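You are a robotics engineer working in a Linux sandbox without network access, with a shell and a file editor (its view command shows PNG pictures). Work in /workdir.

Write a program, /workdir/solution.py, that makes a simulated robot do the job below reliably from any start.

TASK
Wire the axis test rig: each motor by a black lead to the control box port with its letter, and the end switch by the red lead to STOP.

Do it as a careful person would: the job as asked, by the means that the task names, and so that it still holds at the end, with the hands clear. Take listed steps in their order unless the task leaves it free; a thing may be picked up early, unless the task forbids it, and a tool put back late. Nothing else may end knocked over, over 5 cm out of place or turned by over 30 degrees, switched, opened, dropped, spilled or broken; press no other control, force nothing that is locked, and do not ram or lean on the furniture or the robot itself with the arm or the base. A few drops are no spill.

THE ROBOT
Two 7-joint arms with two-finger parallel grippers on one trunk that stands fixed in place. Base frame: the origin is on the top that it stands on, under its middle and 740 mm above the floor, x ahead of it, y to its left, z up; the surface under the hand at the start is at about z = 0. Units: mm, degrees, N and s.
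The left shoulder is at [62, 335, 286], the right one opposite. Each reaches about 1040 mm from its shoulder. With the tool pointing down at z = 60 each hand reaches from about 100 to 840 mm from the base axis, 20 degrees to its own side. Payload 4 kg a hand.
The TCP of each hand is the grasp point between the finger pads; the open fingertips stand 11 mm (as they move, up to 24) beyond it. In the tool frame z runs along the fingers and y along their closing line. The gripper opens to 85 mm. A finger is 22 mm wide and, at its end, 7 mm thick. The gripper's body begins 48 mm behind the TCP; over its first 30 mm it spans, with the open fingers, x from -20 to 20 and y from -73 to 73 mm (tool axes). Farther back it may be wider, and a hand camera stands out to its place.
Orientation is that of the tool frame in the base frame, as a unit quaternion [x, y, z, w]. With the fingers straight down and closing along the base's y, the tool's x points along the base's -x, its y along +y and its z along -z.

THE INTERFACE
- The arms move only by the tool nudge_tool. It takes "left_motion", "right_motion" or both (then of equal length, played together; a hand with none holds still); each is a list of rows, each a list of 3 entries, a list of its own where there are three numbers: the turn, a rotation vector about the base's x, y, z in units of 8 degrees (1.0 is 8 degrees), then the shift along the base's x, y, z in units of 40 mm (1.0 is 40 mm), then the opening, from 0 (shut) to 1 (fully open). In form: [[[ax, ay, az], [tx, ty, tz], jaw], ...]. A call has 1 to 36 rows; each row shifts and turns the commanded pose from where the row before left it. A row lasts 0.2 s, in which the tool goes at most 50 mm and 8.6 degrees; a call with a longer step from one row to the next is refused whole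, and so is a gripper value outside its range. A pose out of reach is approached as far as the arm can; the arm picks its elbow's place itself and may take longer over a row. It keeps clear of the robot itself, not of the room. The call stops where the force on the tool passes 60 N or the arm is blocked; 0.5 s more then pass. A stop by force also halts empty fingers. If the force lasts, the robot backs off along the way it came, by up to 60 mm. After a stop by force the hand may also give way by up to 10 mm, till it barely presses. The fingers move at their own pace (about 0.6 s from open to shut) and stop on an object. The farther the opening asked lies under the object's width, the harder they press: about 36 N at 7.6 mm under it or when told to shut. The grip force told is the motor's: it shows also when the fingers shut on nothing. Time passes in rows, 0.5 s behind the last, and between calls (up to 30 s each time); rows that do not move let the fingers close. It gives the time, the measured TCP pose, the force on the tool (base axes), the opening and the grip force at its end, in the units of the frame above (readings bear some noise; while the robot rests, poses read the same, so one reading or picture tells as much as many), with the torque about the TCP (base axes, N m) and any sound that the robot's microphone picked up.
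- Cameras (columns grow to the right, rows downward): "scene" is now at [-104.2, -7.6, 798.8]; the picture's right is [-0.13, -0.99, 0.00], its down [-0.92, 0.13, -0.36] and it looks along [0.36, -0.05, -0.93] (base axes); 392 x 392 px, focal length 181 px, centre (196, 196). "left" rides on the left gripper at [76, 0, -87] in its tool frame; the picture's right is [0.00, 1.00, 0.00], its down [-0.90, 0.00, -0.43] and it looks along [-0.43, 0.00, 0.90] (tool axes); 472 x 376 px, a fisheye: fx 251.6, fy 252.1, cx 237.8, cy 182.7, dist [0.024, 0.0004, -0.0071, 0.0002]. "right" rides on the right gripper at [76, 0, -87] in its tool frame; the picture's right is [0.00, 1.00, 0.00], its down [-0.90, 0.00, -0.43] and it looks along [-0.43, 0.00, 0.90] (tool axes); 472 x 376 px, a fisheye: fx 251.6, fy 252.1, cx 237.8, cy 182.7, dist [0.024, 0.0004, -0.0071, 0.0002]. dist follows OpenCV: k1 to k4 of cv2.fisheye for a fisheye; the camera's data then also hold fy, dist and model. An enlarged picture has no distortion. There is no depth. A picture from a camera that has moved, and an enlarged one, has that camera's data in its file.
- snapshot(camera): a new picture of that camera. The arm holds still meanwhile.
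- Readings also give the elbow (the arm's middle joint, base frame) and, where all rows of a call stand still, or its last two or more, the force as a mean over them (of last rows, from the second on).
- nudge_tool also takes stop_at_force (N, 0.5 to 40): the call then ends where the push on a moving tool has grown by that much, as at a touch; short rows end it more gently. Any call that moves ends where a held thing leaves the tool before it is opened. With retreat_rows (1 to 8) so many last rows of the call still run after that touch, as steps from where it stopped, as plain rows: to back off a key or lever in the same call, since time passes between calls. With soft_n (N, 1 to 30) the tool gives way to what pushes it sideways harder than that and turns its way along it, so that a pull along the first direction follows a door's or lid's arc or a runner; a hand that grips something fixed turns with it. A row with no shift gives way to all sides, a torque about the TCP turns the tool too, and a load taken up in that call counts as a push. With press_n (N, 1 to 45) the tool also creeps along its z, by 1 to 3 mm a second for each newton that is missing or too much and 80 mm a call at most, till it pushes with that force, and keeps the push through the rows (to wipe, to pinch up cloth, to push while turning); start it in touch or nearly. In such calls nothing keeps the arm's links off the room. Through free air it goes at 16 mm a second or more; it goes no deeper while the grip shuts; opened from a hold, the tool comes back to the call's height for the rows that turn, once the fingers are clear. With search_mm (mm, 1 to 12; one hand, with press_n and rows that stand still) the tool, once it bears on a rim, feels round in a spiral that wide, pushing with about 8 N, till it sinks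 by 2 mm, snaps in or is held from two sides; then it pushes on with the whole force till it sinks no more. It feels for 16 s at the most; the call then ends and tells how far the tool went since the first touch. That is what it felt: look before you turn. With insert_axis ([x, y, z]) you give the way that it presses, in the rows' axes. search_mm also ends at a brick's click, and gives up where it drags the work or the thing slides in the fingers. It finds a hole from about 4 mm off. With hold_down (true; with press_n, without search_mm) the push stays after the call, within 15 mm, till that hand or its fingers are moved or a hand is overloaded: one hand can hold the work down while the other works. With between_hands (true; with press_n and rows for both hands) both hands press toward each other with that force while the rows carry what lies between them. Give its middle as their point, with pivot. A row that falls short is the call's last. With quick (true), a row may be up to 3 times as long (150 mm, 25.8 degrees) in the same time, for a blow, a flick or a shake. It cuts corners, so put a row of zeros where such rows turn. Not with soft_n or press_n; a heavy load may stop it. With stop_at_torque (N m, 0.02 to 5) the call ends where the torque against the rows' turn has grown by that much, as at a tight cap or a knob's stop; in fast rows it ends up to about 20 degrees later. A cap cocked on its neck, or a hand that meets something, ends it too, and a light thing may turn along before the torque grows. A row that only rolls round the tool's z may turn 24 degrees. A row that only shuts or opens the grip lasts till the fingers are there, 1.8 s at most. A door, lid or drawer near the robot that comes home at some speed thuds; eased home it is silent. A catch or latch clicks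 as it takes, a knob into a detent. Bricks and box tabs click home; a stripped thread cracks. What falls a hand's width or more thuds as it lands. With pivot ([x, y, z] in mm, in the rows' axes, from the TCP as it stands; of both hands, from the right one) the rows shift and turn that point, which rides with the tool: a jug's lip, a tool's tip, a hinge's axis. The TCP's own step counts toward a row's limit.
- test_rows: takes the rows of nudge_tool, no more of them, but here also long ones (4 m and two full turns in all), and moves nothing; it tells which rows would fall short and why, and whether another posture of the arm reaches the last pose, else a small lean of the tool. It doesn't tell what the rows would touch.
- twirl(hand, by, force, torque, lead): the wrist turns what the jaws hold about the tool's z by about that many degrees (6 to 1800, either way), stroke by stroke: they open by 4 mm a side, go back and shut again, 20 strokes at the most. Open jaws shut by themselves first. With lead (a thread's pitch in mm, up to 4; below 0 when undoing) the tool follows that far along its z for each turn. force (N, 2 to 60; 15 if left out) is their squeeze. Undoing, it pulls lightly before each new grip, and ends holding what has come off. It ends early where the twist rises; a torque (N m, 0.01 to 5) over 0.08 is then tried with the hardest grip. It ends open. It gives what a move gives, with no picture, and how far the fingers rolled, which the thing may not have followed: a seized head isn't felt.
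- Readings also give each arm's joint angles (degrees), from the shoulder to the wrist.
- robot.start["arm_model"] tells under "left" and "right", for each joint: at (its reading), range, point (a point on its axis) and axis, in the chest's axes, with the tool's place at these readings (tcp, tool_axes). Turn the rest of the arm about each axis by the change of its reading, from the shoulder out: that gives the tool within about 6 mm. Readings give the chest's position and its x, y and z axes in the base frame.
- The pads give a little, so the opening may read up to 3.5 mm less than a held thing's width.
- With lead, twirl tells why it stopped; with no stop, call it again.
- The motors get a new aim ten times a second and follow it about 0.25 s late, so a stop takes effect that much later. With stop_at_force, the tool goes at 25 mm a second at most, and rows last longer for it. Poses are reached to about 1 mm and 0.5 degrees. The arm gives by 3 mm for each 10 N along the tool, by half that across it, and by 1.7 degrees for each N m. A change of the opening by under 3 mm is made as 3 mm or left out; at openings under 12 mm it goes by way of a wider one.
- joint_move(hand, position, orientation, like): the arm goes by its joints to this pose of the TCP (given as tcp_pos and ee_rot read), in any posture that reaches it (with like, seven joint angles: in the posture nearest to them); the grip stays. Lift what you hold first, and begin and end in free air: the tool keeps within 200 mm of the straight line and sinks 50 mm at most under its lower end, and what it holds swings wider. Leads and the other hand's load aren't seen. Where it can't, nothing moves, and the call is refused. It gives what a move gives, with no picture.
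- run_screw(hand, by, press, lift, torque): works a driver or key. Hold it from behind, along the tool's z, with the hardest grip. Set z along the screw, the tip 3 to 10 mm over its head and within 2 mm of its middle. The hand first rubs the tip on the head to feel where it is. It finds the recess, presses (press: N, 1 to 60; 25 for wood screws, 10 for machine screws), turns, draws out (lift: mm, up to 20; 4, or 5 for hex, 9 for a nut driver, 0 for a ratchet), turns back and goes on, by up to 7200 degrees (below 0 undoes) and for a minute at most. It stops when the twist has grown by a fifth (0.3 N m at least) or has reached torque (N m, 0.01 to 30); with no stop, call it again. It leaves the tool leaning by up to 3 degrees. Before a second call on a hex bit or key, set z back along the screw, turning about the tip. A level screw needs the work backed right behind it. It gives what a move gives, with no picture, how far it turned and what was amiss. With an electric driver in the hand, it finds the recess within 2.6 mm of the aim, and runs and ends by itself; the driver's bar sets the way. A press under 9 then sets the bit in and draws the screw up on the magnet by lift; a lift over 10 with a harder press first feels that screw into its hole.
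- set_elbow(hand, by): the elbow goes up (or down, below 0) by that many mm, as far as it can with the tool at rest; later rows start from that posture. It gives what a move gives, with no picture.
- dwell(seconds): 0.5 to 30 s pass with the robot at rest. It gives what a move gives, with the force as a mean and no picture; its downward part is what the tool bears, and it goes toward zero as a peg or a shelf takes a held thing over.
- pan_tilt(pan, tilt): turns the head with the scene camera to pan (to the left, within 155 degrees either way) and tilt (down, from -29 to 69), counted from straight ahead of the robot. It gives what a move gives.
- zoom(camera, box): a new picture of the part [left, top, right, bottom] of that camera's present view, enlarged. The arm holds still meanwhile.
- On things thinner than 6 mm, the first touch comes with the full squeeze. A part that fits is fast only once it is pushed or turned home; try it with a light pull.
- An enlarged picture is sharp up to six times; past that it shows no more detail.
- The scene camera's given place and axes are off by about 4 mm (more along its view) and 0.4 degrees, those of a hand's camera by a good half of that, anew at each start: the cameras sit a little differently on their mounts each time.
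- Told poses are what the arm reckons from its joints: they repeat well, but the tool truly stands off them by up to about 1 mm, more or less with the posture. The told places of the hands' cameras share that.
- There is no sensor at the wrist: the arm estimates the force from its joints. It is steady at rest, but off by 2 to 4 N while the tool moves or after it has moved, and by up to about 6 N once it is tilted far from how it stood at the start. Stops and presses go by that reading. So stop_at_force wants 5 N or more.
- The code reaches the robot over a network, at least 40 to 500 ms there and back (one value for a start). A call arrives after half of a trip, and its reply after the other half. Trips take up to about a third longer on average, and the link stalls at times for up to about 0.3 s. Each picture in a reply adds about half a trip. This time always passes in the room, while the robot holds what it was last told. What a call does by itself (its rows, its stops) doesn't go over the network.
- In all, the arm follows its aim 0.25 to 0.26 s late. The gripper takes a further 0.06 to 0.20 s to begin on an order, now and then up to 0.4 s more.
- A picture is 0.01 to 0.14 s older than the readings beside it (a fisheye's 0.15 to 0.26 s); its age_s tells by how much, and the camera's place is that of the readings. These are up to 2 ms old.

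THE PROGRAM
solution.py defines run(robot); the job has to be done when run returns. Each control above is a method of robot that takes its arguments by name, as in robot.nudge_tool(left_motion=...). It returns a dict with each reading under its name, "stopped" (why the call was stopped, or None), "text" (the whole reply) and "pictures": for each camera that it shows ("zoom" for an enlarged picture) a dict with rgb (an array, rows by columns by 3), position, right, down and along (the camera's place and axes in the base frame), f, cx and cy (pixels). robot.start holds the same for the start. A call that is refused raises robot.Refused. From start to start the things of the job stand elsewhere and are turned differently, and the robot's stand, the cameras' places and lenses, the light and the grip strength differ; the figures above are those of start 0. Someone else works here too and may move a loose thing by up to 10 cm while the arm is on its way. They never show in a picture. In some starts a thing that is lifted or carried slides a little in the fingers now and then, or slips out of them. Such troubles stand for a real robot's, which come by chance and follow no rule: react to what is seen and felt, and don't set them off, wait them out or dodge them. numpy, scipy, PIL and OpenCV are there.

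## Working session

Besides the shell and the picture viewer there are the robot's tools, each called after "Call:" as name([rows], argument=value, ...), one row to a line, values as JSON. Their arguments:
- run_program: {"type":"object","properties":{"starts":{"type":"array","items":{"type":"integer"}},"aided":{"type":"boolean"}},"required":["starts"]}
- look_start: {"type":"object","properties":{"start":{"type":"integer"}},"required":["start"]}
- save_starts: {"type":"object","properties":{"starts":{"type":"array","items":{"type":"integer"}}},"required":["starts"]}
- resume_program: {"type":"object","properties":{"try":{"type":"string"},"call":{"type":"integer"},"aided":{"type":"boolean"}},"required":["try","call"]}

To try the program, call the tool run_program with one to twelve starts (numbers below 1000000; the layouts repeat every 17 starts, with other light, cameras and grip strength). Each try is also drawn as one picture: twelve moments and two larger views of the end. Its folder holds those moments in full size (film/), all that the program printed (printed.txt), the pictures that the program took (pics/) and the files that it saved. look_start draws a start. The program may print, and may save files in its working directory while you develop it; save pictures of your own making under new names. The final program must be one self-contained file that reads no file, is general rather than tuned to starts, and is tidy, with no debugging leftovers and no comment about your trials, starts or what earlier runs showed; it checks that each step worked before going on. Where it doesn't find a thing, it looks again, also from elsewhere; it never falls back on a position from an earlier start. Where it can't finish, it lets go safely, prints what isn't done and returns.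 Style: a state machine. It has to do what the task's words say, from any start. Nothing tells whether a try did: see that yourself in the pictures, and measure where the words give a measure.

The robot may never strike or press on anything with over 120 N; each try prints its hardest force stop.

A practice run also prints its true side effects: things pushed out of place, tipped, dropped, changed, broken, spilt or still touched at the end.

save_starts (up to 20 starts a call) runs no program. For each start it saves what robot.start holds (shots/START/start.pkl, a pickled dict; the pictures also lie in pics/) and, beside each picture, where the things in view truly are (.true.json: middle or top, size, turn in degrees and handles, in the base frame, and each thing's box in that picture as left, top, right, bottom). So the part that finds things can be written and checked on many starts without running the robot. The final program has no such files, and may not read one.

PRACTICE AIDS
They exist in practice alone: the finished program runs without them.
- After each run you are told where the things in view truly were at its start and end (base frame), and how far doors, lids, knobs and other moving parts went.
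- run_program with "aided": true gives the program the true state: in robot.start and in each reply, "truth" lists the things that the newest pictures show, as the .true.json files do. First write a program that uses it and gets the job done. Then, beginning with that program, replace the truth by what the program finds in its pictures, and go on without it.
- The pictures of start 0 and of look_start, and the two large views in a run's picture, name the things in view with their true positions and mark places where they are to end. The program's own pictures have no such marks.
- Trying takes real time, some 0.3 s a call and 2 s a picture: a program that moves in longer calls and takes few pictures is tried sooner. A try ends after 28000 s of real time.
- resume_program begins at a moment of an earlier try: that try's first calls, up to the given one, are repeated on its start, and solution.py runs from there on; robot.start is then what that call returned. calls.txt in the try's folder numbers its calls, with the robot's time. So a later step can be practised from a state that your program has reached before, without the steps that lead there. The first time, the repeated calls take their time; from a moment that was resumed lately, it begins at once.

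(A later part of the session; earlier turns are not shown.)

Call:
run_program(starts=[0,1,4,13], aided=true)

```text
start 0: the program ran to its end; ended at 112 s after 60 calls; force stops 0; side effects: none; picture: runs/011_start0/film.png
truly, at the start (base frame, mm): black motor lead middle [63.0, -110.0, 11.0]; motor plug middle [75.0, -208.0, 6.0], turned -15.0 degrees; motor plug middle [35.0, -203.0, 6.0], turned 79.0 degrees; black motor lead middle [5.0, -199.0, 14.0]; motor plug middle [-49.0, -279.0, 6.0], turned -73.0 degrees; black motor lead middle [419.0, 231.0, 6.0]; motor plug middle [342.0, 173.0, 6.0], turned 161.0 degrees; motor plug middle [323.0, 209.0, 6.0], turned 161.0 degrees; red switch lead middle [178.0, -171.0, 13.0]; switch plug middle [164.0, -193.0, 6.0], turned 71.0 degrees; switch plug middle [126.0, -181.0, 6.0], turned 27.0 degrees; axis test rig middle [354.0, -158.0, 34.0], turned 101.0 degrees; yellow towel middle [253.0, -606.0, 19.0], its own corners [[196.0, -553.0, 1.0], [156.0, -627.0, 1.0], [375.0, -639.0, 1.0], [322.0, -476.0, 1.0]], 27% lying open
truly, at the end (base frame, mm): black motor lead middle [63.0, -110.0, 11.0]; motor plug middle [75.0, -208.0, 6.0], turned -15.0 degrees; motor plug middle [35.0, -203.0, 6.0], turned 79.0 degrees; black motor lead middle [5.0, -199.0, 14.0]; motor plug middle [-12.0, -295.0, 6.0], turned 2.0 degrees; motor plug middle [-49.0, -279.0, 6.0], turned -73.0 degrees; black motor lead middle [419.0, 231.0, 6.0]; motor plug middle [342.0, 173.0, 6.0], turned 161.0 degrees; motor plug middle [323.0, 209.0, 6.0], turned 161.0 degrees; red switch lead middle [178.0, -171.0, 13.0]; switch plug middle [164.0, -193.0, 6.0], turned 71.0 degrees; switch plug middle [126.0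, -181.0, 6.0], turned 27.0 degrees; folded orange t-shirt middle [401.0, 613.0, 31.0], turned 91.0 degrees; folded orange t-shirt middle [395.0, 606.0, 10.0], turned 89.0 degrees; orange t-shirt middle [256.0, 393.0, 30.0], its own corners (two of the hem, then the upper outer ends) [[235.0, 316.0, 2.0], [284.0, 382.0, 5.0], [341.0, 381.0, 1.0], [166.0, 338.0, 1.0]], the middle of its top edge [280.0, 491.0, 9.0], 18% lying open; yellow towel middle [253.0, -606.0, 19.0], its own corners [[196.0, -553.0, 1.0], [156.0, -627.0, 1.0], [375.0, -639.0, 1.0], [322.0, -476.0, 1.0]], 27% lying open
w85.3 q[27, 23, -8, 123, 5, 34, -129] 
  #26 zoom left
  #27 test left every row is in reach
  #28 nudge l  t40.4 p[344.3, 128.6, 97.4] F[-1.6, -0.4, 0.4] w85.3 q[25, 38, -18, 103, 14, 62, -96] 
  #29 zoom left
  #30 test left every row is in reach
  #31 nudge l  t44.6 p[380.1, 500.0, 339.9] F[-1.9, 0.8, 0.1] w85.3 q[-15, 7, 16, 93, -2, 80, -105] 
  #32 joint r  t58.5 p[384.1, -233.7, 210.0] F[1.7, -1.8, 1.8] w85.3 q[4, 21, 13, 108, -29, 72, 109] 
  #33 nudge r  t59.4 p[382.9, -233.4, 167.4] F[2.0, -0.9, 0.5] w85.3 q[3, 26, 12, 111, -31, 66, 113] 
right 90 (0, 0, 15, 230) 0.1334794290000001
  #34 zoom right
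  #35 test right every row is in reach
  #36 nudge r  t63.6 p[338.8, -158.2, 194.0] F[1.1, 2.3, 1.1] w85.3 q[29, 4, -12, 128, 18, 37, 125] 
right 180 (0, 0, 0, 230) 0.09643564800000015
  #37 zoom right
  #38 test right every row is in reach
  #39 nudge r  t72.0 p[353.0, -83.2, 173.1] F[1.1, -0.6, 1.1] w85.3 q[77, 36, 40, 95, -4, 72, -128] 
right 270 (0, 0, 0, 230) 0.13041421899999994
  #40 zoom right
  #41 test right every row is in reach
  #42 nudge r  t75.2 p[324.4, -146.9, 190.8] F[1.4, 0.1, 0.9] w85.3 q[59, 9, 24, 122, 1, 47, -56] 
right 340 (0, 0, 0, 230) 0.09318153399999995
  #43 zoom right
  #44 test right every row is in reach
  #45 nudge r  t83.7 p[132.8, -150.7, 138.2] F[2.4, -0.5, 1.2] w85.3 q[44, 29, -16, 120, -2, 66, 165] 
  #46 nudge r  t84.7 p[132.7, -151.0, 67.6] F[2.0, -0.1, 0.6] w85.3 q[41, 40, -22, 122, 5, 54, 159] 
  #47 zoom right
  #48 test right every row is in reach
  #49 nudge r  t86.8 p[99.3, -144.4, 82.9] F[0.5, 0.1, 0.4] w85.3 q[70, 32, -16, 127, 13, 51, 125] 
  #50 zoom right
  #51 nudge r  t88.6 p[99.1, -144.3, 210.3] F[2.0, -0.8, 0.8] w85.3 q[66, 15, -20, 118, 6, 76, 132] 
  #52 joint r  t92.9 p[-51.6, -234.2, 210.1] F[0.6, 1.3, 0.9] w85.3 q[67, 20, -86, 127, 13, 71, 63] 
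  #53 nudge r  t94.3 p[-51.4, -235.4, 97.1] F[0.9, 1.0, 0.9] w85.3 q[94, 34, -60, 138, 31, 49, 45] 
  #54 zoom right
  #55 nudge r  t96.3 p[-50.9, -235.2, 209.9] F[0.7, 0.5, -1.6] w85.3 q[66, 18, -86, 128, 12, 71, 65] 
  #56 joint r  t101.9 p[-79.1, -245.9, 210.4] F[2.7, 0.9, 1.2] w85.3 q[68, 58, -116, 130, 32, 79, 157] 
  #57 nudge r  t103.3 p[-78.3, -245.5, 96.8] F[-1.1, 0.0, 0.5] w85.3 q[76, 70, -99, 141, 53, 69, 148] 
  #58 zoom right
  #59 nudge r  t105.2 p[-21.8, -245.7, 211.1] F[1.9, 1.3, 0.6] w85.3 q[61, 66, -126, 134, 30, 88, 155] 
  #60 joint r  t111.7 p[379.8, -500.2, 339.2] F[-0.4, 0.7, 0.0] w85.3 q[-25, 7, 4, 93, 0, 80, 74] 
cpu 2.3 calls 60

start 1: the program ran to its end; ended at 79 s after 56 calls; force stops 0; side effects: none; picture: runs/011_start1/film.png
truly, at the start (base frame, mm): black motor lead middle [49.0, 176.0, 17.0]; motor plug middle [77.0, 83.0, 6.0], turned -123.0 degrees; motor plug middle [38.0, 86.0, 6.0], turned 117.0 degrees; black motor lead middle [-31.0, 189.0, 17.0]; motor plug middle [-9.0, 95.0, 6.0], turned 10.0 degrees; black motor lead middle [475.0, 512.0, 5.0]; motor plug middle [385.0, 477.0, 6.0], turned 145.0 degrees; motor plug middle [377.0, 515.0, 6.0], turned 149.0 degrees; red switch lead middle [173.0, 21.0, 11.0]; switch plug middle [156.0, -6.0, 6.0], turned 68.0 degrees; switch plug middle [118.0, 8.0, 6.0], turned 57.0 degrees; axis test rig middle [364.0, 182.0, 34.0], turned 112.0 degrees; orange t-shirt middle [256.0, 693.0, 30.0], its own corners (two of the hem, then the upper outer ends) [[235.0, 616.0, 2.0], [284.0, 682.0, 5.0], [341.0, 681.0, 1.0], [166.0, 638.0, 1.0]], the middle of its top edge [280.0, 791.0, 9.0], 18% lying open
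truly, at the end (base frame, mm): black motor lead middle [49.0, 176.0, 17.0]; motor plug middle [77.0, 83.0, 6.0], turned -123.0 degrees; motor plug middle [38.0, 86.0, 6.0], turned 117.0 degrees; black motor lead middle [-31.0, 189.0, 17.0]; motor plug middle [-9.0, 95.0, 6.0], turned 10.0 degrees; black motor lead middle [475.0, 512.0, 5.0]; motor plug middle [385.0, 477.0, 6.0], turned 145.0 degrees; motor plug middle [377.0, 515.0, 6.0], turned 149.0 degrees; red switch lead middle [173.0, 21.0, 11.0]; switch plug middle [156.0, -6.0, 6.0], turned 68.0 degrees; switch plug middle [118.0, 8.0, 6.0], turned 57.0 degrees; red fuse middle [272.0, -518.0, 16.0], turned 90.0 degrees; blue fuse middle [272.0, -466.0, 16.0], turned 90.0 degrees; memory stick middle [232.0, -466.0, 28.0], turned 90.0 degrees; grey relay middle [232.0, -518.0, 23.0], turned 90.0 degrees; green terminal plug middle [188.0, -518.0, 18.0], turned 90.0 degrees
-2.2, 1.7, 0.9] w85.3 q[-43, 19, -40, 124, -18, 45, 107] 
left 270 (0, 0, 0, 230) 0.07544636800000004
  #18 zoom left
  #19 test left every row is in reach
  #20 nudge l  t22.4 p[334.5, 192.3, 190.4] F[-2.6, 1.0, -0.2] w85.3 q[22, 6, -5, 125, 2, 44, -9] 
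left 340 (0, 0, 0, 230) 0.09787569800000007
  #21 zoom left
  #22 test left every row is in reach
  #23 nudge l  t27.2 p[121.0, 81.5, 96.9] F[-2.0, -0.2, 0.2] w85.3 q[45, 31, -30, 122, 7, 49, 56] 
  #24 zoom left
  #25 test left every row is in reach
  #26 nudge l  t29.4 p[157.0, 83.2, 70.2] F[-1.4, -0.9, 1.8] w85.3 q[8, 51, -51, 121, 14, 46, 115] 
  #27 zoom left
  #28 test left every row is in reach
  #29 nudge l  t30.7 p[71.1, 95.1, 68.2] F[-0.3, -0.3, 2.0] w85.3 q[16, 49, -51, 133, 11, 32, 109] 
  #30 zoom left
  #31 test left every row is in reach
  #32 nudge l  t32.7 p[21.3, 95.2, 102.8] F[-1.3, 1.9, 0.9] w85.3 q[72, 17, -32, 140, 18, 27, 61] 
  #33 zoom left
  #34 test left every row is in reach
  #35 nudge l  t39.8 p[380.9, 501.1, 339.3] F[-2.7, -0.4, 0.4] w85.3 q[8, 8, 43, 94, -6, 81, 36] 
  #36 test right every row is in reach
  #37 nudge r  t44.4 p[364.2, 105.0, 171.5] F[2.9, -0.6, -0.9] w85.3 q[48, 28, 5, 104, -35, 36, 72] 
right 90 (0, 0, 0, 230) 0.09696249599999995
  #38 zoom right
  #39 test right every row is in reach
  #40 nudge r  t47.8 p[348.0, 181.4, 193.8] F[0.1, -0.3, -1.2] w85.3 q[70, 38, 4, 74, 13, 62, 108] 
right 180 (0, 0, 0, 230) 0.08434778399999998
  #41 zoom right
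  #42 nudge r  t49.3 p[347.9, 181.6, 210.1] F[0.1, -0.6, -0.4] w85.3 q[70, 38, 3, 73, 13, 64, 108] 
  #43 joint r  t63.2 p[364.4, 224.8, 210.0] F[0.4, 1.1, 0.4] w85.3 q[64, 60, 4, 25, 1, 103, -151] 
  #44 nudge r  t64.2 p[363.7, 225.9, 187.1] F[-0.3, 0.5, 0.5] w85.3 q[64, 61, 4, 29, 2, 100, -152] 
right 270 (0, -15, 0, 230) 0.13817458400000016
  #45 zoom right
  #46 test right every row is in reach
  #47 nudge r  t66.7 p[333.6, 191.9, 190.6] F[0.5, -0.5, -1.4] w85.3 q[59, 44, -12, 64, 14, 73, -92] 
right 340 (0, 0, 0, 230) 0.07806486999999995
  #48 zoom right
  #49 test right every row is in reach
  #50 nudge r  t71.0 p[156.6, 25.4, 104.1] F[0.4, -1.0, -0.2] w85.3 q[76, 26, 2, 118, -1, 37, -163] 
  #51 zoom right
  #52 test right every row is in reach
  #53 nudge r  t74.4 p[126.7, 27.2, 97.0] F[0.2, 0.1, 0.9] w85.3 q[68, 40, -21, 99, 16, 64, -96] 
  #54 zoom right
  #55 test right every row is in reach
  #56 nudge r  t79.1 p[380.1, -500.4, 339.2] F[0.9, -0.4, 0.3] w85.3 q[4, 8, 37, 94, -4, 80, -101] 
cpu 2.1 calls 56

start 4: the program ran to its end; ended at 108 s after 59 calls; force stops 0; side effects: none; picture: runs/011_start4/film.png
truly, at the start (base frame, mm): black motor lead middle [435.0, 142.0, 8.0]; motor plug middle [416.0, 237.0, 6.0], turned 46.0 degrees; motor plug middle [456.0, 237.0, 6.0], turned 23.0 degrees; black motor lead middle [518.0, 123.0, 5.0]; motor plug middle [512.0, 220.0, 6.0], turned 37.0 degrees; motor plug middle [552.0, 215.0, 6.0], turned 41.0 degrees; black motor lead middle [-4.0, -225.0, 10.0]; motor plug middle [79.0, -215.0, 6.0], turned 67.0 degrees; motor plug middle [87.0, -255.0, 6.0], turned -13.0 degrees; red switch lead middle [403.0, 58.0, 9.0]; switch plug middle [355.0, 144.0, 6.0], turned -173.0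 degrees; switch plug middle [394.0, 155.0, 6.0], turned 110.0 degrees; axis test rig middle [180.0, 6.0, 34.0], turned -93.0 degrees; orange t-shirt middle [245.0, -443.0, 30.0], its own corners (two of the hem, then the upper outer ends) [[266.0, -366.0, 2.0], [216.0, -432.0, 5.0], [159.0, -431.0, 1.0], [334.0, -388.0, 1.0]], the middle of its top edge [220.0, -541.0, 9.0], 18% lying open
truly, at the end (base frame, mm): black motor lead middle [435.0, 142.0, 8.0]; motor plug middle [416.0, 237.0, 6.0], turned 46.0 degrees; motor plug middle [456.0, 237.0, 6.0], turned 23.0 degrees; black motor lead middle [518.0, 123.0, 5.0]; motor plug middle [512.0, 220.0, 6.0], turned 37.0 degrees; motor plug middle [552.0, 215.0, 6.0], turned 41.0 degrees; black motor lead middle [-4.0, -225.0, 10.0]; motor plug middle [79.0, -215.0, 6.0], turned 67.0 degrees; motor plug middle [87.0, -255.0, 6.0], turned -13.0 degrees; red switch lead middle [403.0, 58.0, 9.0]; switch plug middle [355.0, 144.0, 6.0], turned -173.0 degrees; switch plug middle [394.0, 155.0, 6.0], turned 110.0 degrees; orange t-shirt middle [245.0, -443.0, 30.0], its own corners (two of the hem, then the upper outer ends) [[266.0, -366.0, 2.0], [216.0, -432.0, 5.0], [159.0, -431.0, 1.0], [334.0, -388.0, 1.0]], the middle of its top edge [220.0, -541.0, 9.0], 18% lying open; yellow towel middle [247.0, 556.0, 19.0], its own corners [[304.0, 503.0, 1.0], [344.0, 577.0, 1.0], [125.0, 589.0, 1.0], [177.0, 426.0, 1.0]], 27% lying open; orange terminal plug middle [312.0, 716.0, 18.0], turned -90.0 degrees; memory stick middle [268.0, 716.0, 28.0], turned -90.0 degrees
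.3, 16.5, 210.5] F[-0.1, 0.5, -0.3] w85.2 q[101, 8, 27, 119, 1, 51, -55] 
  #24 joint l  t39.1 p[394.9, 258.5, 209.7] F[-0.8, 0.2, 1.4] w85.2 q[10, 12, -2, 113, 1, 55, 32] 
  #25 nudge l  t40.7 p[394.4, 257.8, 103.2] F[0.1, 1.3, -0.7] w85.2 q[10, 23, -2, 123, 2, 34, 32] 
  #26 zoom left
  #27 test left every row is in reach
  #28 nudge l  t45.2 p[420.6, 241.0, 108.2] F[-1.2, 1.4, -0.2] w85.2 q[11, 33, 14, 107, -25, 58, -27] 
  #29 zoom left
  #30 test left every row is in reach
  #31 nudge l  t48.9 p[481.4, 220.0, 103.1] F[-0.4, 0.7, 0.8] w85.2 q[21, 32, 9, 105, -7, 44, -8] 
  #32 zoom left
  #33 test left every row is in reach
  #34 nudge l  t53.4 p[513.3, 224.8, 108.4] F[-0.2, 0.2, -0.9] w85.2 q[12, 36, 19, 103, -41, 52, -59] 
  #35 zoom left
  #36 test left every row is in reach
  #37 nudge l  t58.3 p[379.7, 499.6, 339.4] F[0.0, 0.4, 1.2] w85.2 q[2, 7, 35, 94, -4, 80, -57] 
  #38 test right every row is in reach
  #39 nudge r  t62.3 p[238.6, -49.8, 168.3] F[-1.1, 0.9, 2.3] w85.2 q[11, 24, -28, 117, -21, 52, 88] 
right 90 (25, 0, 15, 230) 0.08990187599999988
  #40 zoom right
  #41 test right every row is in reach
  #42 nudge r  t66.4 p[201.0, 6.3, 192.6] F[-1.5, -0.8, -1.2] w85.2 q[38, 20, -37, 110, 14, 54, 98] 
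right 180 (0, 15, 0, 230) 0.083039541
  #43 zoom right
  #44 test right every row is in reach
  #45 nudge r  t70.2 p[211.8, 74.3, 171.9] F[0.5, -0.4, -1.4] w85.2 q[46, 51, -47, 74, 25, 93, 153] 
right 270 (-25, 0, 0, 230) 0.0806487709999999
  #46 zoom right
  #47 test right every row is in reach
  #48 nudge r  t79.5 p[150.4, 16.6, 190.7] F[-1.1, -0.5, -0.8] w85.2 q[92, 16, 16, 112, 0, 53, -97] 
right 340 (0, 0, 0, 230) 0.11362307400000016
  #49 zoom right
  #50 nudge r  t82.0 p[150.9, 16.6, 209.6] F[0.3, -0.3, -1.5] w85.2 q[92, 14, 16, 110, 1, 57, -97] 
  #51 joint r  t88.5 p[99.7, -186.5, 209.7] F[-1.2, -0.9, 0.0] w85.2 q[24, 37, -87, 124, 25, 84, 10] 
  #52 nudge r  t90.2 p[100.3, -187.3, 102.0] F[-1.8, 0.6, -0.5] w85.2 q[36, 48, -70, 132, 39, 68, 0] 
  #53 zoom right
  #54 nudge r  t92.7 p[100.5, -186.9, 210.2] F[-2.1, -0.3, -1.4] w85.2 q[23, 37, -88, 124, 24, 84, 11] 
  #55 joint r  t101.0 p[158.8, -214.9, 209.8] F[-0.5, 0.6, 0.3] w85.2 q[-11, 17, -41, 125, -7, 73, 153] 
  #56 nudge r  t102.8 p[159.7, -215.3, 68.1] F[0.4, 0.2, 1.5] w85.2 q[-1, 40, -31, 133, 4, 43, 146] 
  #57 zoom right
  #58 test right every row is in reach
  #59 nudge r  t108.1 p[380.3, -500.0, 340.0] F[0.1, 1.6, -1.1] w85.2 q[-37, 8, -10, 92, 1, 80, 116] 
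cpu 2.2 calls 59

start 13: the program ran to its end; ended at 116 s after 59 calls; force stops 0; side effects: none; picture: runs/011_start13/film.png
truly, at the start (base frame, mm): black motor lead middle [443.0, 181.0, 14.0]; motor plug middle [420.0, 276.0, 6.0], turned -177.0 degrees; motor plug middle [460.0, 276.0, 6.0], turned 131.0 degrees; black motor lead middle [475.0, 126.0, 9.0]; motor plug middle [490.0, 215.0, 6.0], turned 139.0 degrees; motor plug middle [529.0, 206.0, 6.0], turned 51.0 degrees; black motor lead middle [95.0, -185.0, 12.0]; motor plug middle [161.0, -126.0, 6.0], turned 166.0 degrees; motor plug middle [185.0, -159.0, 6.0], turned -29.0 degrees; red switch lead middle [308.0, 272.0, 12.0]; switch plug middle [338.0, 353.0, 6.0], turned 157.0 degrees; switch plug middle [375.0, 338.0, 6.0], turned 40.0 degrees; axis test rig middle [202.0, 81.0, 34.0], turned -77.0 degrees; orange t-shirt middle [245.0, -393.0, 30.0], its own corners (two of the hem, then the upper outer ends) [[266.0, -316.0, 2.0], [216.0, -382.0, 5.0], [159.0, -381.0, 1.0], [334.0, -338.0, 1.0]], the middle of its top edge [220.0, -491.0, 9.0], 18% lying open
truly, at the end (base frame, mm): black motor lead middle [443.0, 181.0, 14.0]; motor plug middle [420.0, 276.0, 6.0], turned -177.0 degrees; motor plug middle [460.0, 276.0, 6.0], turned 131.0 degrees; black motor lead middle [475.0, 126.0, 9.0]; motor plug middle [490.0, 215.0, 6.0], turned 139.0 degrees; motor plug middle [529.0, 206.0, 6.0], turned 51.0 degrees; black motor lead middle [95.0, -185.0, 12.0]; motor plug middle [161.0, -126.0, 6.0], turned 166.0 degrees; motor plug middle [185.0, -159.0, 6.0], turned -29.0 degrees; red switch lead middle [308.0, 272.0, 12.0]; switch plug middle [338.0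, 353.0, 6.0], turned 157.0 degrees; switch plug middle [375.0, 338.0, 6.0], turned 40.0 degrees; orange t-shirt middle [245.0, -393.0, 30.0], its own corners (two of the hem, then the upper outer ends) [[266.0, -316.0, 2.0], [216.0, -382.0, 5.0], [159.0, -381.0, 1.0], [334.0, -338.0, 1.0]], the middle of its top edge [220.0, -491.0, 9.0], 18% lying open; yellow towel middle [247.0, 606.0, 19.0], its own corners [[304.0, 553.0, 1.0], [344.0, 627.0, 1.0], [125.0, 639.0, 1.0], [177.0, 476.0, 1.0]], 27% lying open; orange terminal plug middle [312.0, 766.0, 18.0], turned -90.0 degrees; memory stick middle [268.0, 766.0, 28.0], turned -90.0 degrees
 in reach
  #24 nudge l  t41.4 p[398.4, 255.2, 102.5] F[-1.1, 0.6, 0.7] w85.2 q[20, 24, 10, 122, -8, 35, -49] 
  #25 zoom left
  #26 test left every row is in reach
  #27 nudge l  t45.8 p[423.8, 271.0, 107.3] F[-0.4, 0.7, 0.1] w85.2 q[11, 36, -9, 102, 16, 62, 17] 
  #28 zoom left
  #29 test left every row is in reach
  #30 nudge l  t48.5 p[469.1, 236.3, 103.0] F[-0.4, 0.4, 0.5] w85.2 q[3, 32, -14, 108, 10, 43, 22] 
  #31 zoom left
  #32 test left every row is in reach
  #33 nudge l  t53.0 p[492.7, 218.3, 109.1] F[0.0, 0.1, 1.5] w85.2 q[6, 40, 3, 91, -18, 64, -38] 
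  #34 zoom left
  #35 test left every row is in reach
  #36 nudge l  t58.0 p[381.0, 499.6, 338.2] F[0.2, 1.0, 0.8] w85.2 q[-14, 7, 16, 93, -2, 80, -14] 
  #37 test right every row is in reach
  #38 nudge r  t62.3 p[233.2, 12.7, 171.6] F[-1.8, -0.6, 1.0] w85.2 q[16, 20, -36, 122, -20, 33, 83] 
right 90 (25, 0, 0, 230) 0.0886345529999999
  #39 zoom right
  #40 test right every row is in reach
  #41 nudge r  t66.3 p[186.9, 81.4, 193.7] F[0.0, -2.0, -0.7] w85.2 q[63, 25, -29, 103, 32, 59, 73] 
right 180 (0, 0, 0, 230) 0.08195492300000007
  #42 zoom right
  #43 nudge r  t69.5 p[185.9, 80.0, 210.0] F[0.0, -1.7, 1.1] w85.2 q[62, 24, -30, 101, 31, 62, 74] 
  #44 joint r  t82.3 p[202.0, 156.6, 209.7] F[-0.5, -2.3, 0.6] w85.2 q[85, 51, 22, 52, -8, 103, -158] 
  #45 nudge r  t83.5 p[201.6, 157.4, 171.9] F[0.2, -2.4, 0.4] w85.2 q[85, 53, 20, 54, -7, 98, -159] 
right 270 (0, 0, 0, 230) 0.135267252
  #46 zoom right
  #47 test right every row is in reach
  #48 nudge r  t87.7 p[172.1, 91.8, 191.3] F[-0.6, -1.8, 0.8] w85.2 q[80, 24, 2, 98, 5, 58, -100] 
right 340 (0, 0, 0, 230) 0.08496766300000003
  #49 zoom right
  #50 nudge r  t90.3 p[172.2, 92.3, 210.1] F[-0.9, -0.6, -0.7] w85.2 q[80, 23, 2, 96, 5, 61, -100] 
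  #51 joint r  t95.0 p[164.7, -122.8, 209.8] F[-1.0, -1.3, 0.2] w85.2 q[14, 21, -56, 115, 10, 72, -30] 
  #52 nudge r  t96.6 p[164.2, -122.3, 107.6] F[-0.4, -1.6, -0.8] w85.2 q[23, 34, -47, 124, 20, 53, -38] 
  #53 zoom right
  #54 nudge r  t99.2 p[164.4, -122.0, 210.4] F[-1.0, -1.5, -0.5] w85.2 q[14, 21, -56, 115, 9, 72, -30] 
  #55 joint r  t108.3 p[222.0, -126.5, 209.4] F[-1.2, -0.5, -1.2] w85.2 q[-5, 21, -54, 115, 2, 66, 130] 
  #56 nudge r  t110.0 p[222.4, -125.3, 87.8] F[-1.7, -1.3, -0.6] w85.2 q[6, 36, -43, 124, 13, 44, 123] 
  #57 zoom right
  #58 test right every row is in reach
  #59 nudge r  t115.9 p[380.9, -499.8, 338.9] F[-0.6, -1.2, 0.1] w85.2 q[-41, 8, -15, 92, 2, 80, 70] 
cpu 2.2 calls 59
```

```bash
cd /workdir; ls runs runs/*start13; cut -c1-220 runs/*_start4/printed.txt
```

```text
runs:
002_start1
003_start7
004_start7
005_start16
006_start16
007_start16
008_start16
009_start16
010_start16
011_start0
011_start1
011_start13
011_start4

runs/011_start13:
calls.txt
film
film.png
log.pkl
pics
printed.txt
solution.py
  #1 test left every row is in reach
  #2 nudge l  t3.8 p[379.7, 500.0, 338.9] F[-1.7, 0.9, 1.6] w85.2 q[-23, 7, 6, 93, -1, 80, 119] 
  #3 joint r  t8.4 p[379.4, -500.2, 339.9] F[-0.4, -0.5, -0.3] w85.2 q[-26, 7, 2, 93, 0, 80, 74] 
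  #4 zoom scene
  #5 zoom scene
  #6 zoom scene
  #7 zoom scene
  #8 zoom scene
  #9 zoom scene
  #10 zoom scene
  #11 test left every row is in reach
  #12 nudge l  t18.4 p[211.5, -62.9, 172.8] F[0.3, -0.1, 1.1] w85.2 q[45, 49, -45, 76, 24, 91, 154] 
left 90 (25, 0, 0, 230) 0.10868908500000002
  #13 zoom left
  #14 test left every row is in reach
  #15 nudge l  t22.3 p[201.0, 7.3, 194.0] F[0.4, 0.1, 1.0] w85.2 q[39, 17, -34, 113, 12, 54, 100] 
left 180 (0, 15, 0, 230) 0.085980744
  #16 zoom left
  #17 test left every row is in reach
  #18 nudge l  t26.3 p[238.5, 62.7, 168.5] F[0.0, 0.8, 0.6] w85.2 q[12, 23, -24, 119, -23, 53, 93] 
left 270 (-25, 0, -15, 230) 0.08708167200000005
  #19 zoom left
  #20 test left every row is in reach
  #21 nudge l  t31.1 p[149.6, 16.5, 191.0] F[0.0, -1.3, -0.1] w85.2 q[101, 10, 27, 121, 0, 47, -54] 
left 340 (0, 0, 0, 230) 0.088422895
  #22 zoom left
  #23 nudge l  t33.6 p[149.3, 16.5, 210.5] F[-0.1, 0.5, -0.3] w85.2 q[101, 8, 27, 119, 1, 51, -55] 
  #24 joint l  t39.1 p[394.9, 258.5, 209.7] F[-0.8, 0.2, 1.4] w85.2 q[10, 12, -2, 113, 1, 55, 32] 
  #25 nudge l  t40.7 p[394.4, 257.8, 103.2] F[0.1, 1.3, -0.7] w85.2 q[10, 23, -2, 123, 2, 34, 32] 
  #26 zoom left
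  #27 test left every row is in reach
  #28 nudge l  t45.2 p[420.6, 241.0, 108.2] F[-1.2, 1.4, -0.2] w85.2 q[11, 33, 14, 107, -25, 58, -27] 
  #29 zoom left
  #30 test left every row is in reach
  #31 nudge l  t48.9 p[481.4, 220.0, 103.1] F[-0.4, 0.7, 0.8] w85.2 q[21, 32, 9, 105, -7, 44, -8] 
  #32 zoom left
  #33 test left every row is in reach
  #34 nudge l  t53.4 p[513.3, 224.8, 108.4] F[-0.2, 0.2, -0.9] w85.2 q[12, 36, 19, 103, -41, 52, -59] 
  #35 zoom left
  #36 test left every row is in reach
  #37 nudge l  t58.3 p[379.7, 499.6, 339.4] F[0.0, 0.4, 1.2] w85.2 q[2, 7, 35, 94, -4, 80, -57] 
  #38 test right every row is in reach
  #39 nudge r  t62.3 p[238.6, -49.8, 168.3] F[-1.1, 0.9, 2.3] w85.2 q[11, 24, -28, 117, -21, 52, 88] 
right 90 (25, 0, 15, 230) 0.08990187599999988
  #40 zoom right
  #41 test right every row is in reach
  #42 nudge r  t66.4 p[201.0, 6.3, 192.6] F[-1.5, -0.8, -1.2] w85.2 q[38, 20, -37, 110, 14, 54, 98] 
right 180 (0, 15, 0, 230) 0.083039541
  #43 zoom right
  #44 test right every row is in reach
  #45 nudge r  t70.2 p[211.8, 74.3, 171.9] F[0.5, -0.4, -1.4] w85.2 q[46, 51, -47, 74, 25, 93, 153] 
right 270 (-25, 0, 0, 230) 0.0806487709999999
  #46 zoom right
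  #47 test right every row is in reach
  #48 nudge r  t79.5 p[150.4, 16.6, 190.7] F[-1.1, -0.5, -0.8] w85.2 q[92, 16, 16, 112, 0, 53, -97] 
right 340 (0, 0, 0, 230) 0.11362307400000016
  #49 zoom right
  #50 nudge r  t82.0 p[150.9, 16.6, 209.6] F[0.3, -0.3, -1.5] w85.2 q[92, 14, 16, 110, 1, 57, -97] 
  #51 joint r  t88.5 p[99.7, -186.5, 209.7] F[-1.2, -0.9, 0.0] w85.2 q[24, 37, -87, 124, 25, 84, 10] 
  #52 nudge r  t90.2 p[100.3, -187.3, 102.0] F[-1.8, 0.6, -0.5] w85.2 q[36, 48, -70, 132, 39, 68, 0] 
  #53 zoom right
  #54 nudge r  t92.7 p[100.5, -186.9, 210.2] F[-2.1, -0.3, -1.4] w85.2 q[23, 37, -88, 124, 24, 84, 11] 
  #55 joint r  t101.0 p[158.8, -214.9, 209.8] F[-0.5, 0.6, 0.3] w85.2 q[-11, 17, -41, 125, -7, 73, 153] 
  #56 nudge r  t102.8 p[159.7, -215.3, 68.1] F[0.4, 0.2, 1.5] w85.2 q[-1, 40, -31, 133, 4, 43, 146] 
  #57 zoom right
  #58 test right every row is in reach
  #59 nudge r  t108.1 p[380.3, -500.0, 340.0] F[0.1, 1.6, -1.1] w85.2 q[-37, 8, -10, 92, 1, 80, 116] 
cpu 2.2 calls 59
```

```bash
cd /workdir; ls; wc -l src/* dev/*; cat src/00_head.py src/10_geometry.py src/20_arm.py
```

```text
dev
pics
runs
shots
solution.py
src
start0
      16 src/00_head.py
      67 src/10_geometry.py
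      79 src/20_arm.py
     218 src/30_motion.py
     121 src/40_camera.py
   11236 dev/a.png
   12110 dev/b.png
      31 dev/collect1.py
      21 dev/geo.py
      31 dev/hook.py
      20 dev/lib0.py
      67 dev/lib1.py
      19 dev/m1.py
      11 dev/mont.py
   11156 dev/mont0.png
   10014 dev/mont1.png
      11 dev/t1.py
      11 dev/t2.py
      18 dev/t3.py
      28 dev/t4.py
   45285 total
"""Wires the axis test rig."""
import itertools
from dataclasses import dataclass

import cv2
import numpy as np
from numpy.linalg import inv, norm
from scipy import ndimage, optimize, sparse
from scipy.spatial.transform import Rotation

HANDS = ("left", "right")
SIDE = {"left": 1, "right": -1}
OTHER = {"left": "right", "right": "left"}
UP = np.array([0.0, 0.0, 1.0])


# ---------------------------------------------------------------- geometry
# Poses are 4 x 4 matrices in the base frame; lengths are in mm.

def unit(v):
    v = np.asarray(v, float)
    return v / np.maximum(np.linalg.norm(v, axis=-1, keepdims=True), 1e-9)


def heading(degrees):
    """The level unit vector that points that way."""
    a = np.radians(degrees)
    return np.array([np.cos(a), np.sin(a), 0.0])


def pose(point, z, x):
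    """The pose at a point, with this z axis and its x axis as near to x as can be."""
    z = unit(z)
    x = unit(np.asarray(x, float) - z * np.dot(x, z))
    T = np.eye(4)
    T[:3] = np.stack([x, np.cross(z, x), z, point], 1)
    return T


def step(shift=(0, 0, 0), turn=(0, 0, 0)):
    """The pose that is shifted, and turned by a rotation vector in degrees."""
    T = np.eye(4)
    T[:3, :3] = Rotation.from_rotvec(np.asarray(turn, float), degrees=True).as_matrix()
    T[:3, 3] = shift
    return T


def moved(T, shift):
    """The pose T, shifted along the base's axes."""
    return step(shift) @ T


def apply(T, points):
    return np.asarray(points, float) @ np.swapaxes(T[..., :3, :3], -1, -2) + (
        T[:3, 3] if T.ndim == 2 else T[..., None, :3, 3])


def turn_between(A, B):
    """The rotation vector (degrees, base axes) that turns pose A into pose B."""
    return Rotation.from_matrix(B[..., :3, :3] @ np.swapaxes(A[..., :3, :3], -1, -2)).as_rotvec(degrees=True)


def blend(A, B, count, long_way=False):
    """Poses from A (left out) to B: a straight line, an even lean of z and an even roll about z."""
    axis = np.cross(A[:3, 2], B[:3, 2])
    lean = unit(axis) * np.arctan2(norm(axis), A[:3, 2] @ B[:3, 2])
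    x = Rotation.from_rotvec(lean).apply(A[:3, 0])
    roll = np.arctan2(np.cross(x, B[:3, 0]) @ B[:3, 2], x @ B[:3, 0])
    if long_way:
        roll -= 2 * np.pi * np.sign(roll)
    s = np.arange(1, count + 1)[:, None] / count
    T = np.tile(np.eye(4), (count, 1, 1))
    T[:, :3, :3] = (Rotation.from_rotvec(s * lean).as_matrix() @ A[:3, :3]
                    @ Rotation.from_rotvec(s * [0, 0, roll]).as_matrix())
    T[:, :3, 3] = A[:3, 3] + s * (B[:3, 3] - A[:3, 3])
    return T


def box_distance(T, half, points):
    """How far points are from the box with its middle at pose T."""
    d = np.abs((points - T[:3, 3]) @ T[:3, :3]) - half
    return norm(np.maximum(d, 0), axis=-1) + np.minimum(d.max(-1), 0)


# ---------------------------------------------------------------- the arms' model

# Balls (x, y, z, radius) that cover a hand in its tool frame, without the fingertips.
HAND_BALLS = np.array([
    [0, 0, -15, 22], [0, 38, -42, 24], [0, -38, -42, 24], [0, 0, -78, 42], [0, 0, -128, 42],
    [78, 0, -98, 25], [55, 25, -155, 28], [55, -25, -155, 28], [-42, 0, -105, 25],
    [0, 0, -190, 40], [0, 0, -250, 40]], float)
# Balls along an arm: share of the upper arm, share of the forearm, radius.
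ARM_BALLS = np.array([[.25, 0, 50], [.5, 0, 50], [.75, 0, 50], [1, 0, 58],
                      [1, .25, 47], [1, .5, 42], [1, .75, 42], [1, 1, 50]])
RADII = np.r_[ARM_BALLS[:, 2], HAND_BALLS[:, 3]]
# The head's post as boxes: middle and half size.
POST = [((0, 0, 28), (50, 50, 28)), ((5, 0, 82), (55, 28, 26)), ((-15, 0, 450), (35, 22, 350))]


class Arm:
    """Kinematics of one arm, for many postures at a time (radians)."""

    def __init__(self, model, chest):
        self.at = np.radians(model["at"])
        self.low, self.high = np.radians(model["range"]).T
        self.points = np.array(model["point"]) + chest
        self.axes = unit(model["axis"])
        self.tool = pose(np.array(model["tcp"]) + chest, model["tool_axes"][2], model["tool_axes"][0])
        self.skew = np.array([np.cross(np.eye(3), a) for a in self.axes])
        self.column = self.points[1] * np.array([[1, 1, s] for s in (.15, .43, .72, 1)])

    def forward(self, q):
        """Tool poses, and the joints' points and axes."""
        d = (q - self.at)[..., None, None]
        turns = np.eye(3) + np.sin(d) * self.skew + (1 - np.cos(d)) * (self.skew @ self.skew)
        R, t = np.tile(np.eye(3), (len(q), 1, 1)), np.zeros((len(q), 3))
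        points, axes = np.zeros((2, len(q), 7, 3))
        for j in range(7):
            points[:, j], axes[:, j] = R @ self.points[j] + t, R @ self.axes[j]
            R = R @ turns[:, j]
            t = points[:, j] - R @ self.points[j]
        T = np.tile(np.eye(4), (len(q), 1, 1))
        T[:, :3, :3], T[:, :3, 3] = R @ self.tool[:3, :3], R @ self.tool[:3, 3] + t
        return T, points, axes

    def solve(self, q, goals, rounds):
        """Steps postures toward tool poses, shunning the joints' ends. Gives them and how far they miss."""
        for i in range(rounds + 1):
            T, points, axes = self.forward(q)
            error = np.c_[(goals[:, :3, 3] - T[:, :3, 3]) / 300, np.radians(turn_between(T, goals))]
            miss = 300 * norm(error, axis=1)
            if i == rounds:
                return q, miss
            error *= np.minimum(1, 150 / np.maximum(miss, 1e-6))[:, None]
            J = np.concatenate([np.cross(axes, T[:, None, :3, 3] - points) / 300, axes], 2)
            push = 0.3 * (np.maximum(self.low + 0.35 - q, 0) - np.maximum(q - self.high + 0.35, 0))
            Jt = np.swapaxes(J, 1, 2)
            rest = error[..., None] - Jt @ push[..., None]
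            q = q + push + (J @ np.linalg.solve(Jt @ J + 0.002 * np.eye(6), rest))[..., 0]
            q = np.clip(q, self.low, self.high)

    def seeds(self, goals):
        """Elbow-up postures to start the search from, eight for each tool pose."""
        wrist = apply(goals, [[0, 0, -310]])[:, 0] - self.points[1]
        swing = -np.arctan2(wrist[:, 1], wrist[:, 0]) * -self.axes[0, 2]
        shapes = np.radians([[s, 40, t, 95, 0, 45, r] for s, t in ((0, 0), (35, -50), (-35, 50), (0, 180))
                             for r in (-90, 90)])
        q = np.tile(shapes, (len(goals), 1, 1))
        q[..., 0] += swing[:, None]
        return np.clip((q + np.pi) % (2 * np.pi) - np.pi, self.low, self.high)

    def balls(self, q):
        """The middles of the balls that cover the arm and its hand."""
        T, points, _ = self.forward(q)
        shoulder, elbow, wrist = (points[:, None, j] for j in (1, 3, 5))
        links = shoulder + ARM_BALLS[:, :1] * (elbow - shoulder) + ARM_BALLS[:, 1:2] * (wrist - elbow)
        return np.concatenate([links, apply(T, HAND_BALLS[:, :3])], 1)

    def slack(self, q):
        """Degrees to the nearest end of a joint."""
        return np.degrees(np.minimum(q - self.low, self.high - q).min(-1))
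```

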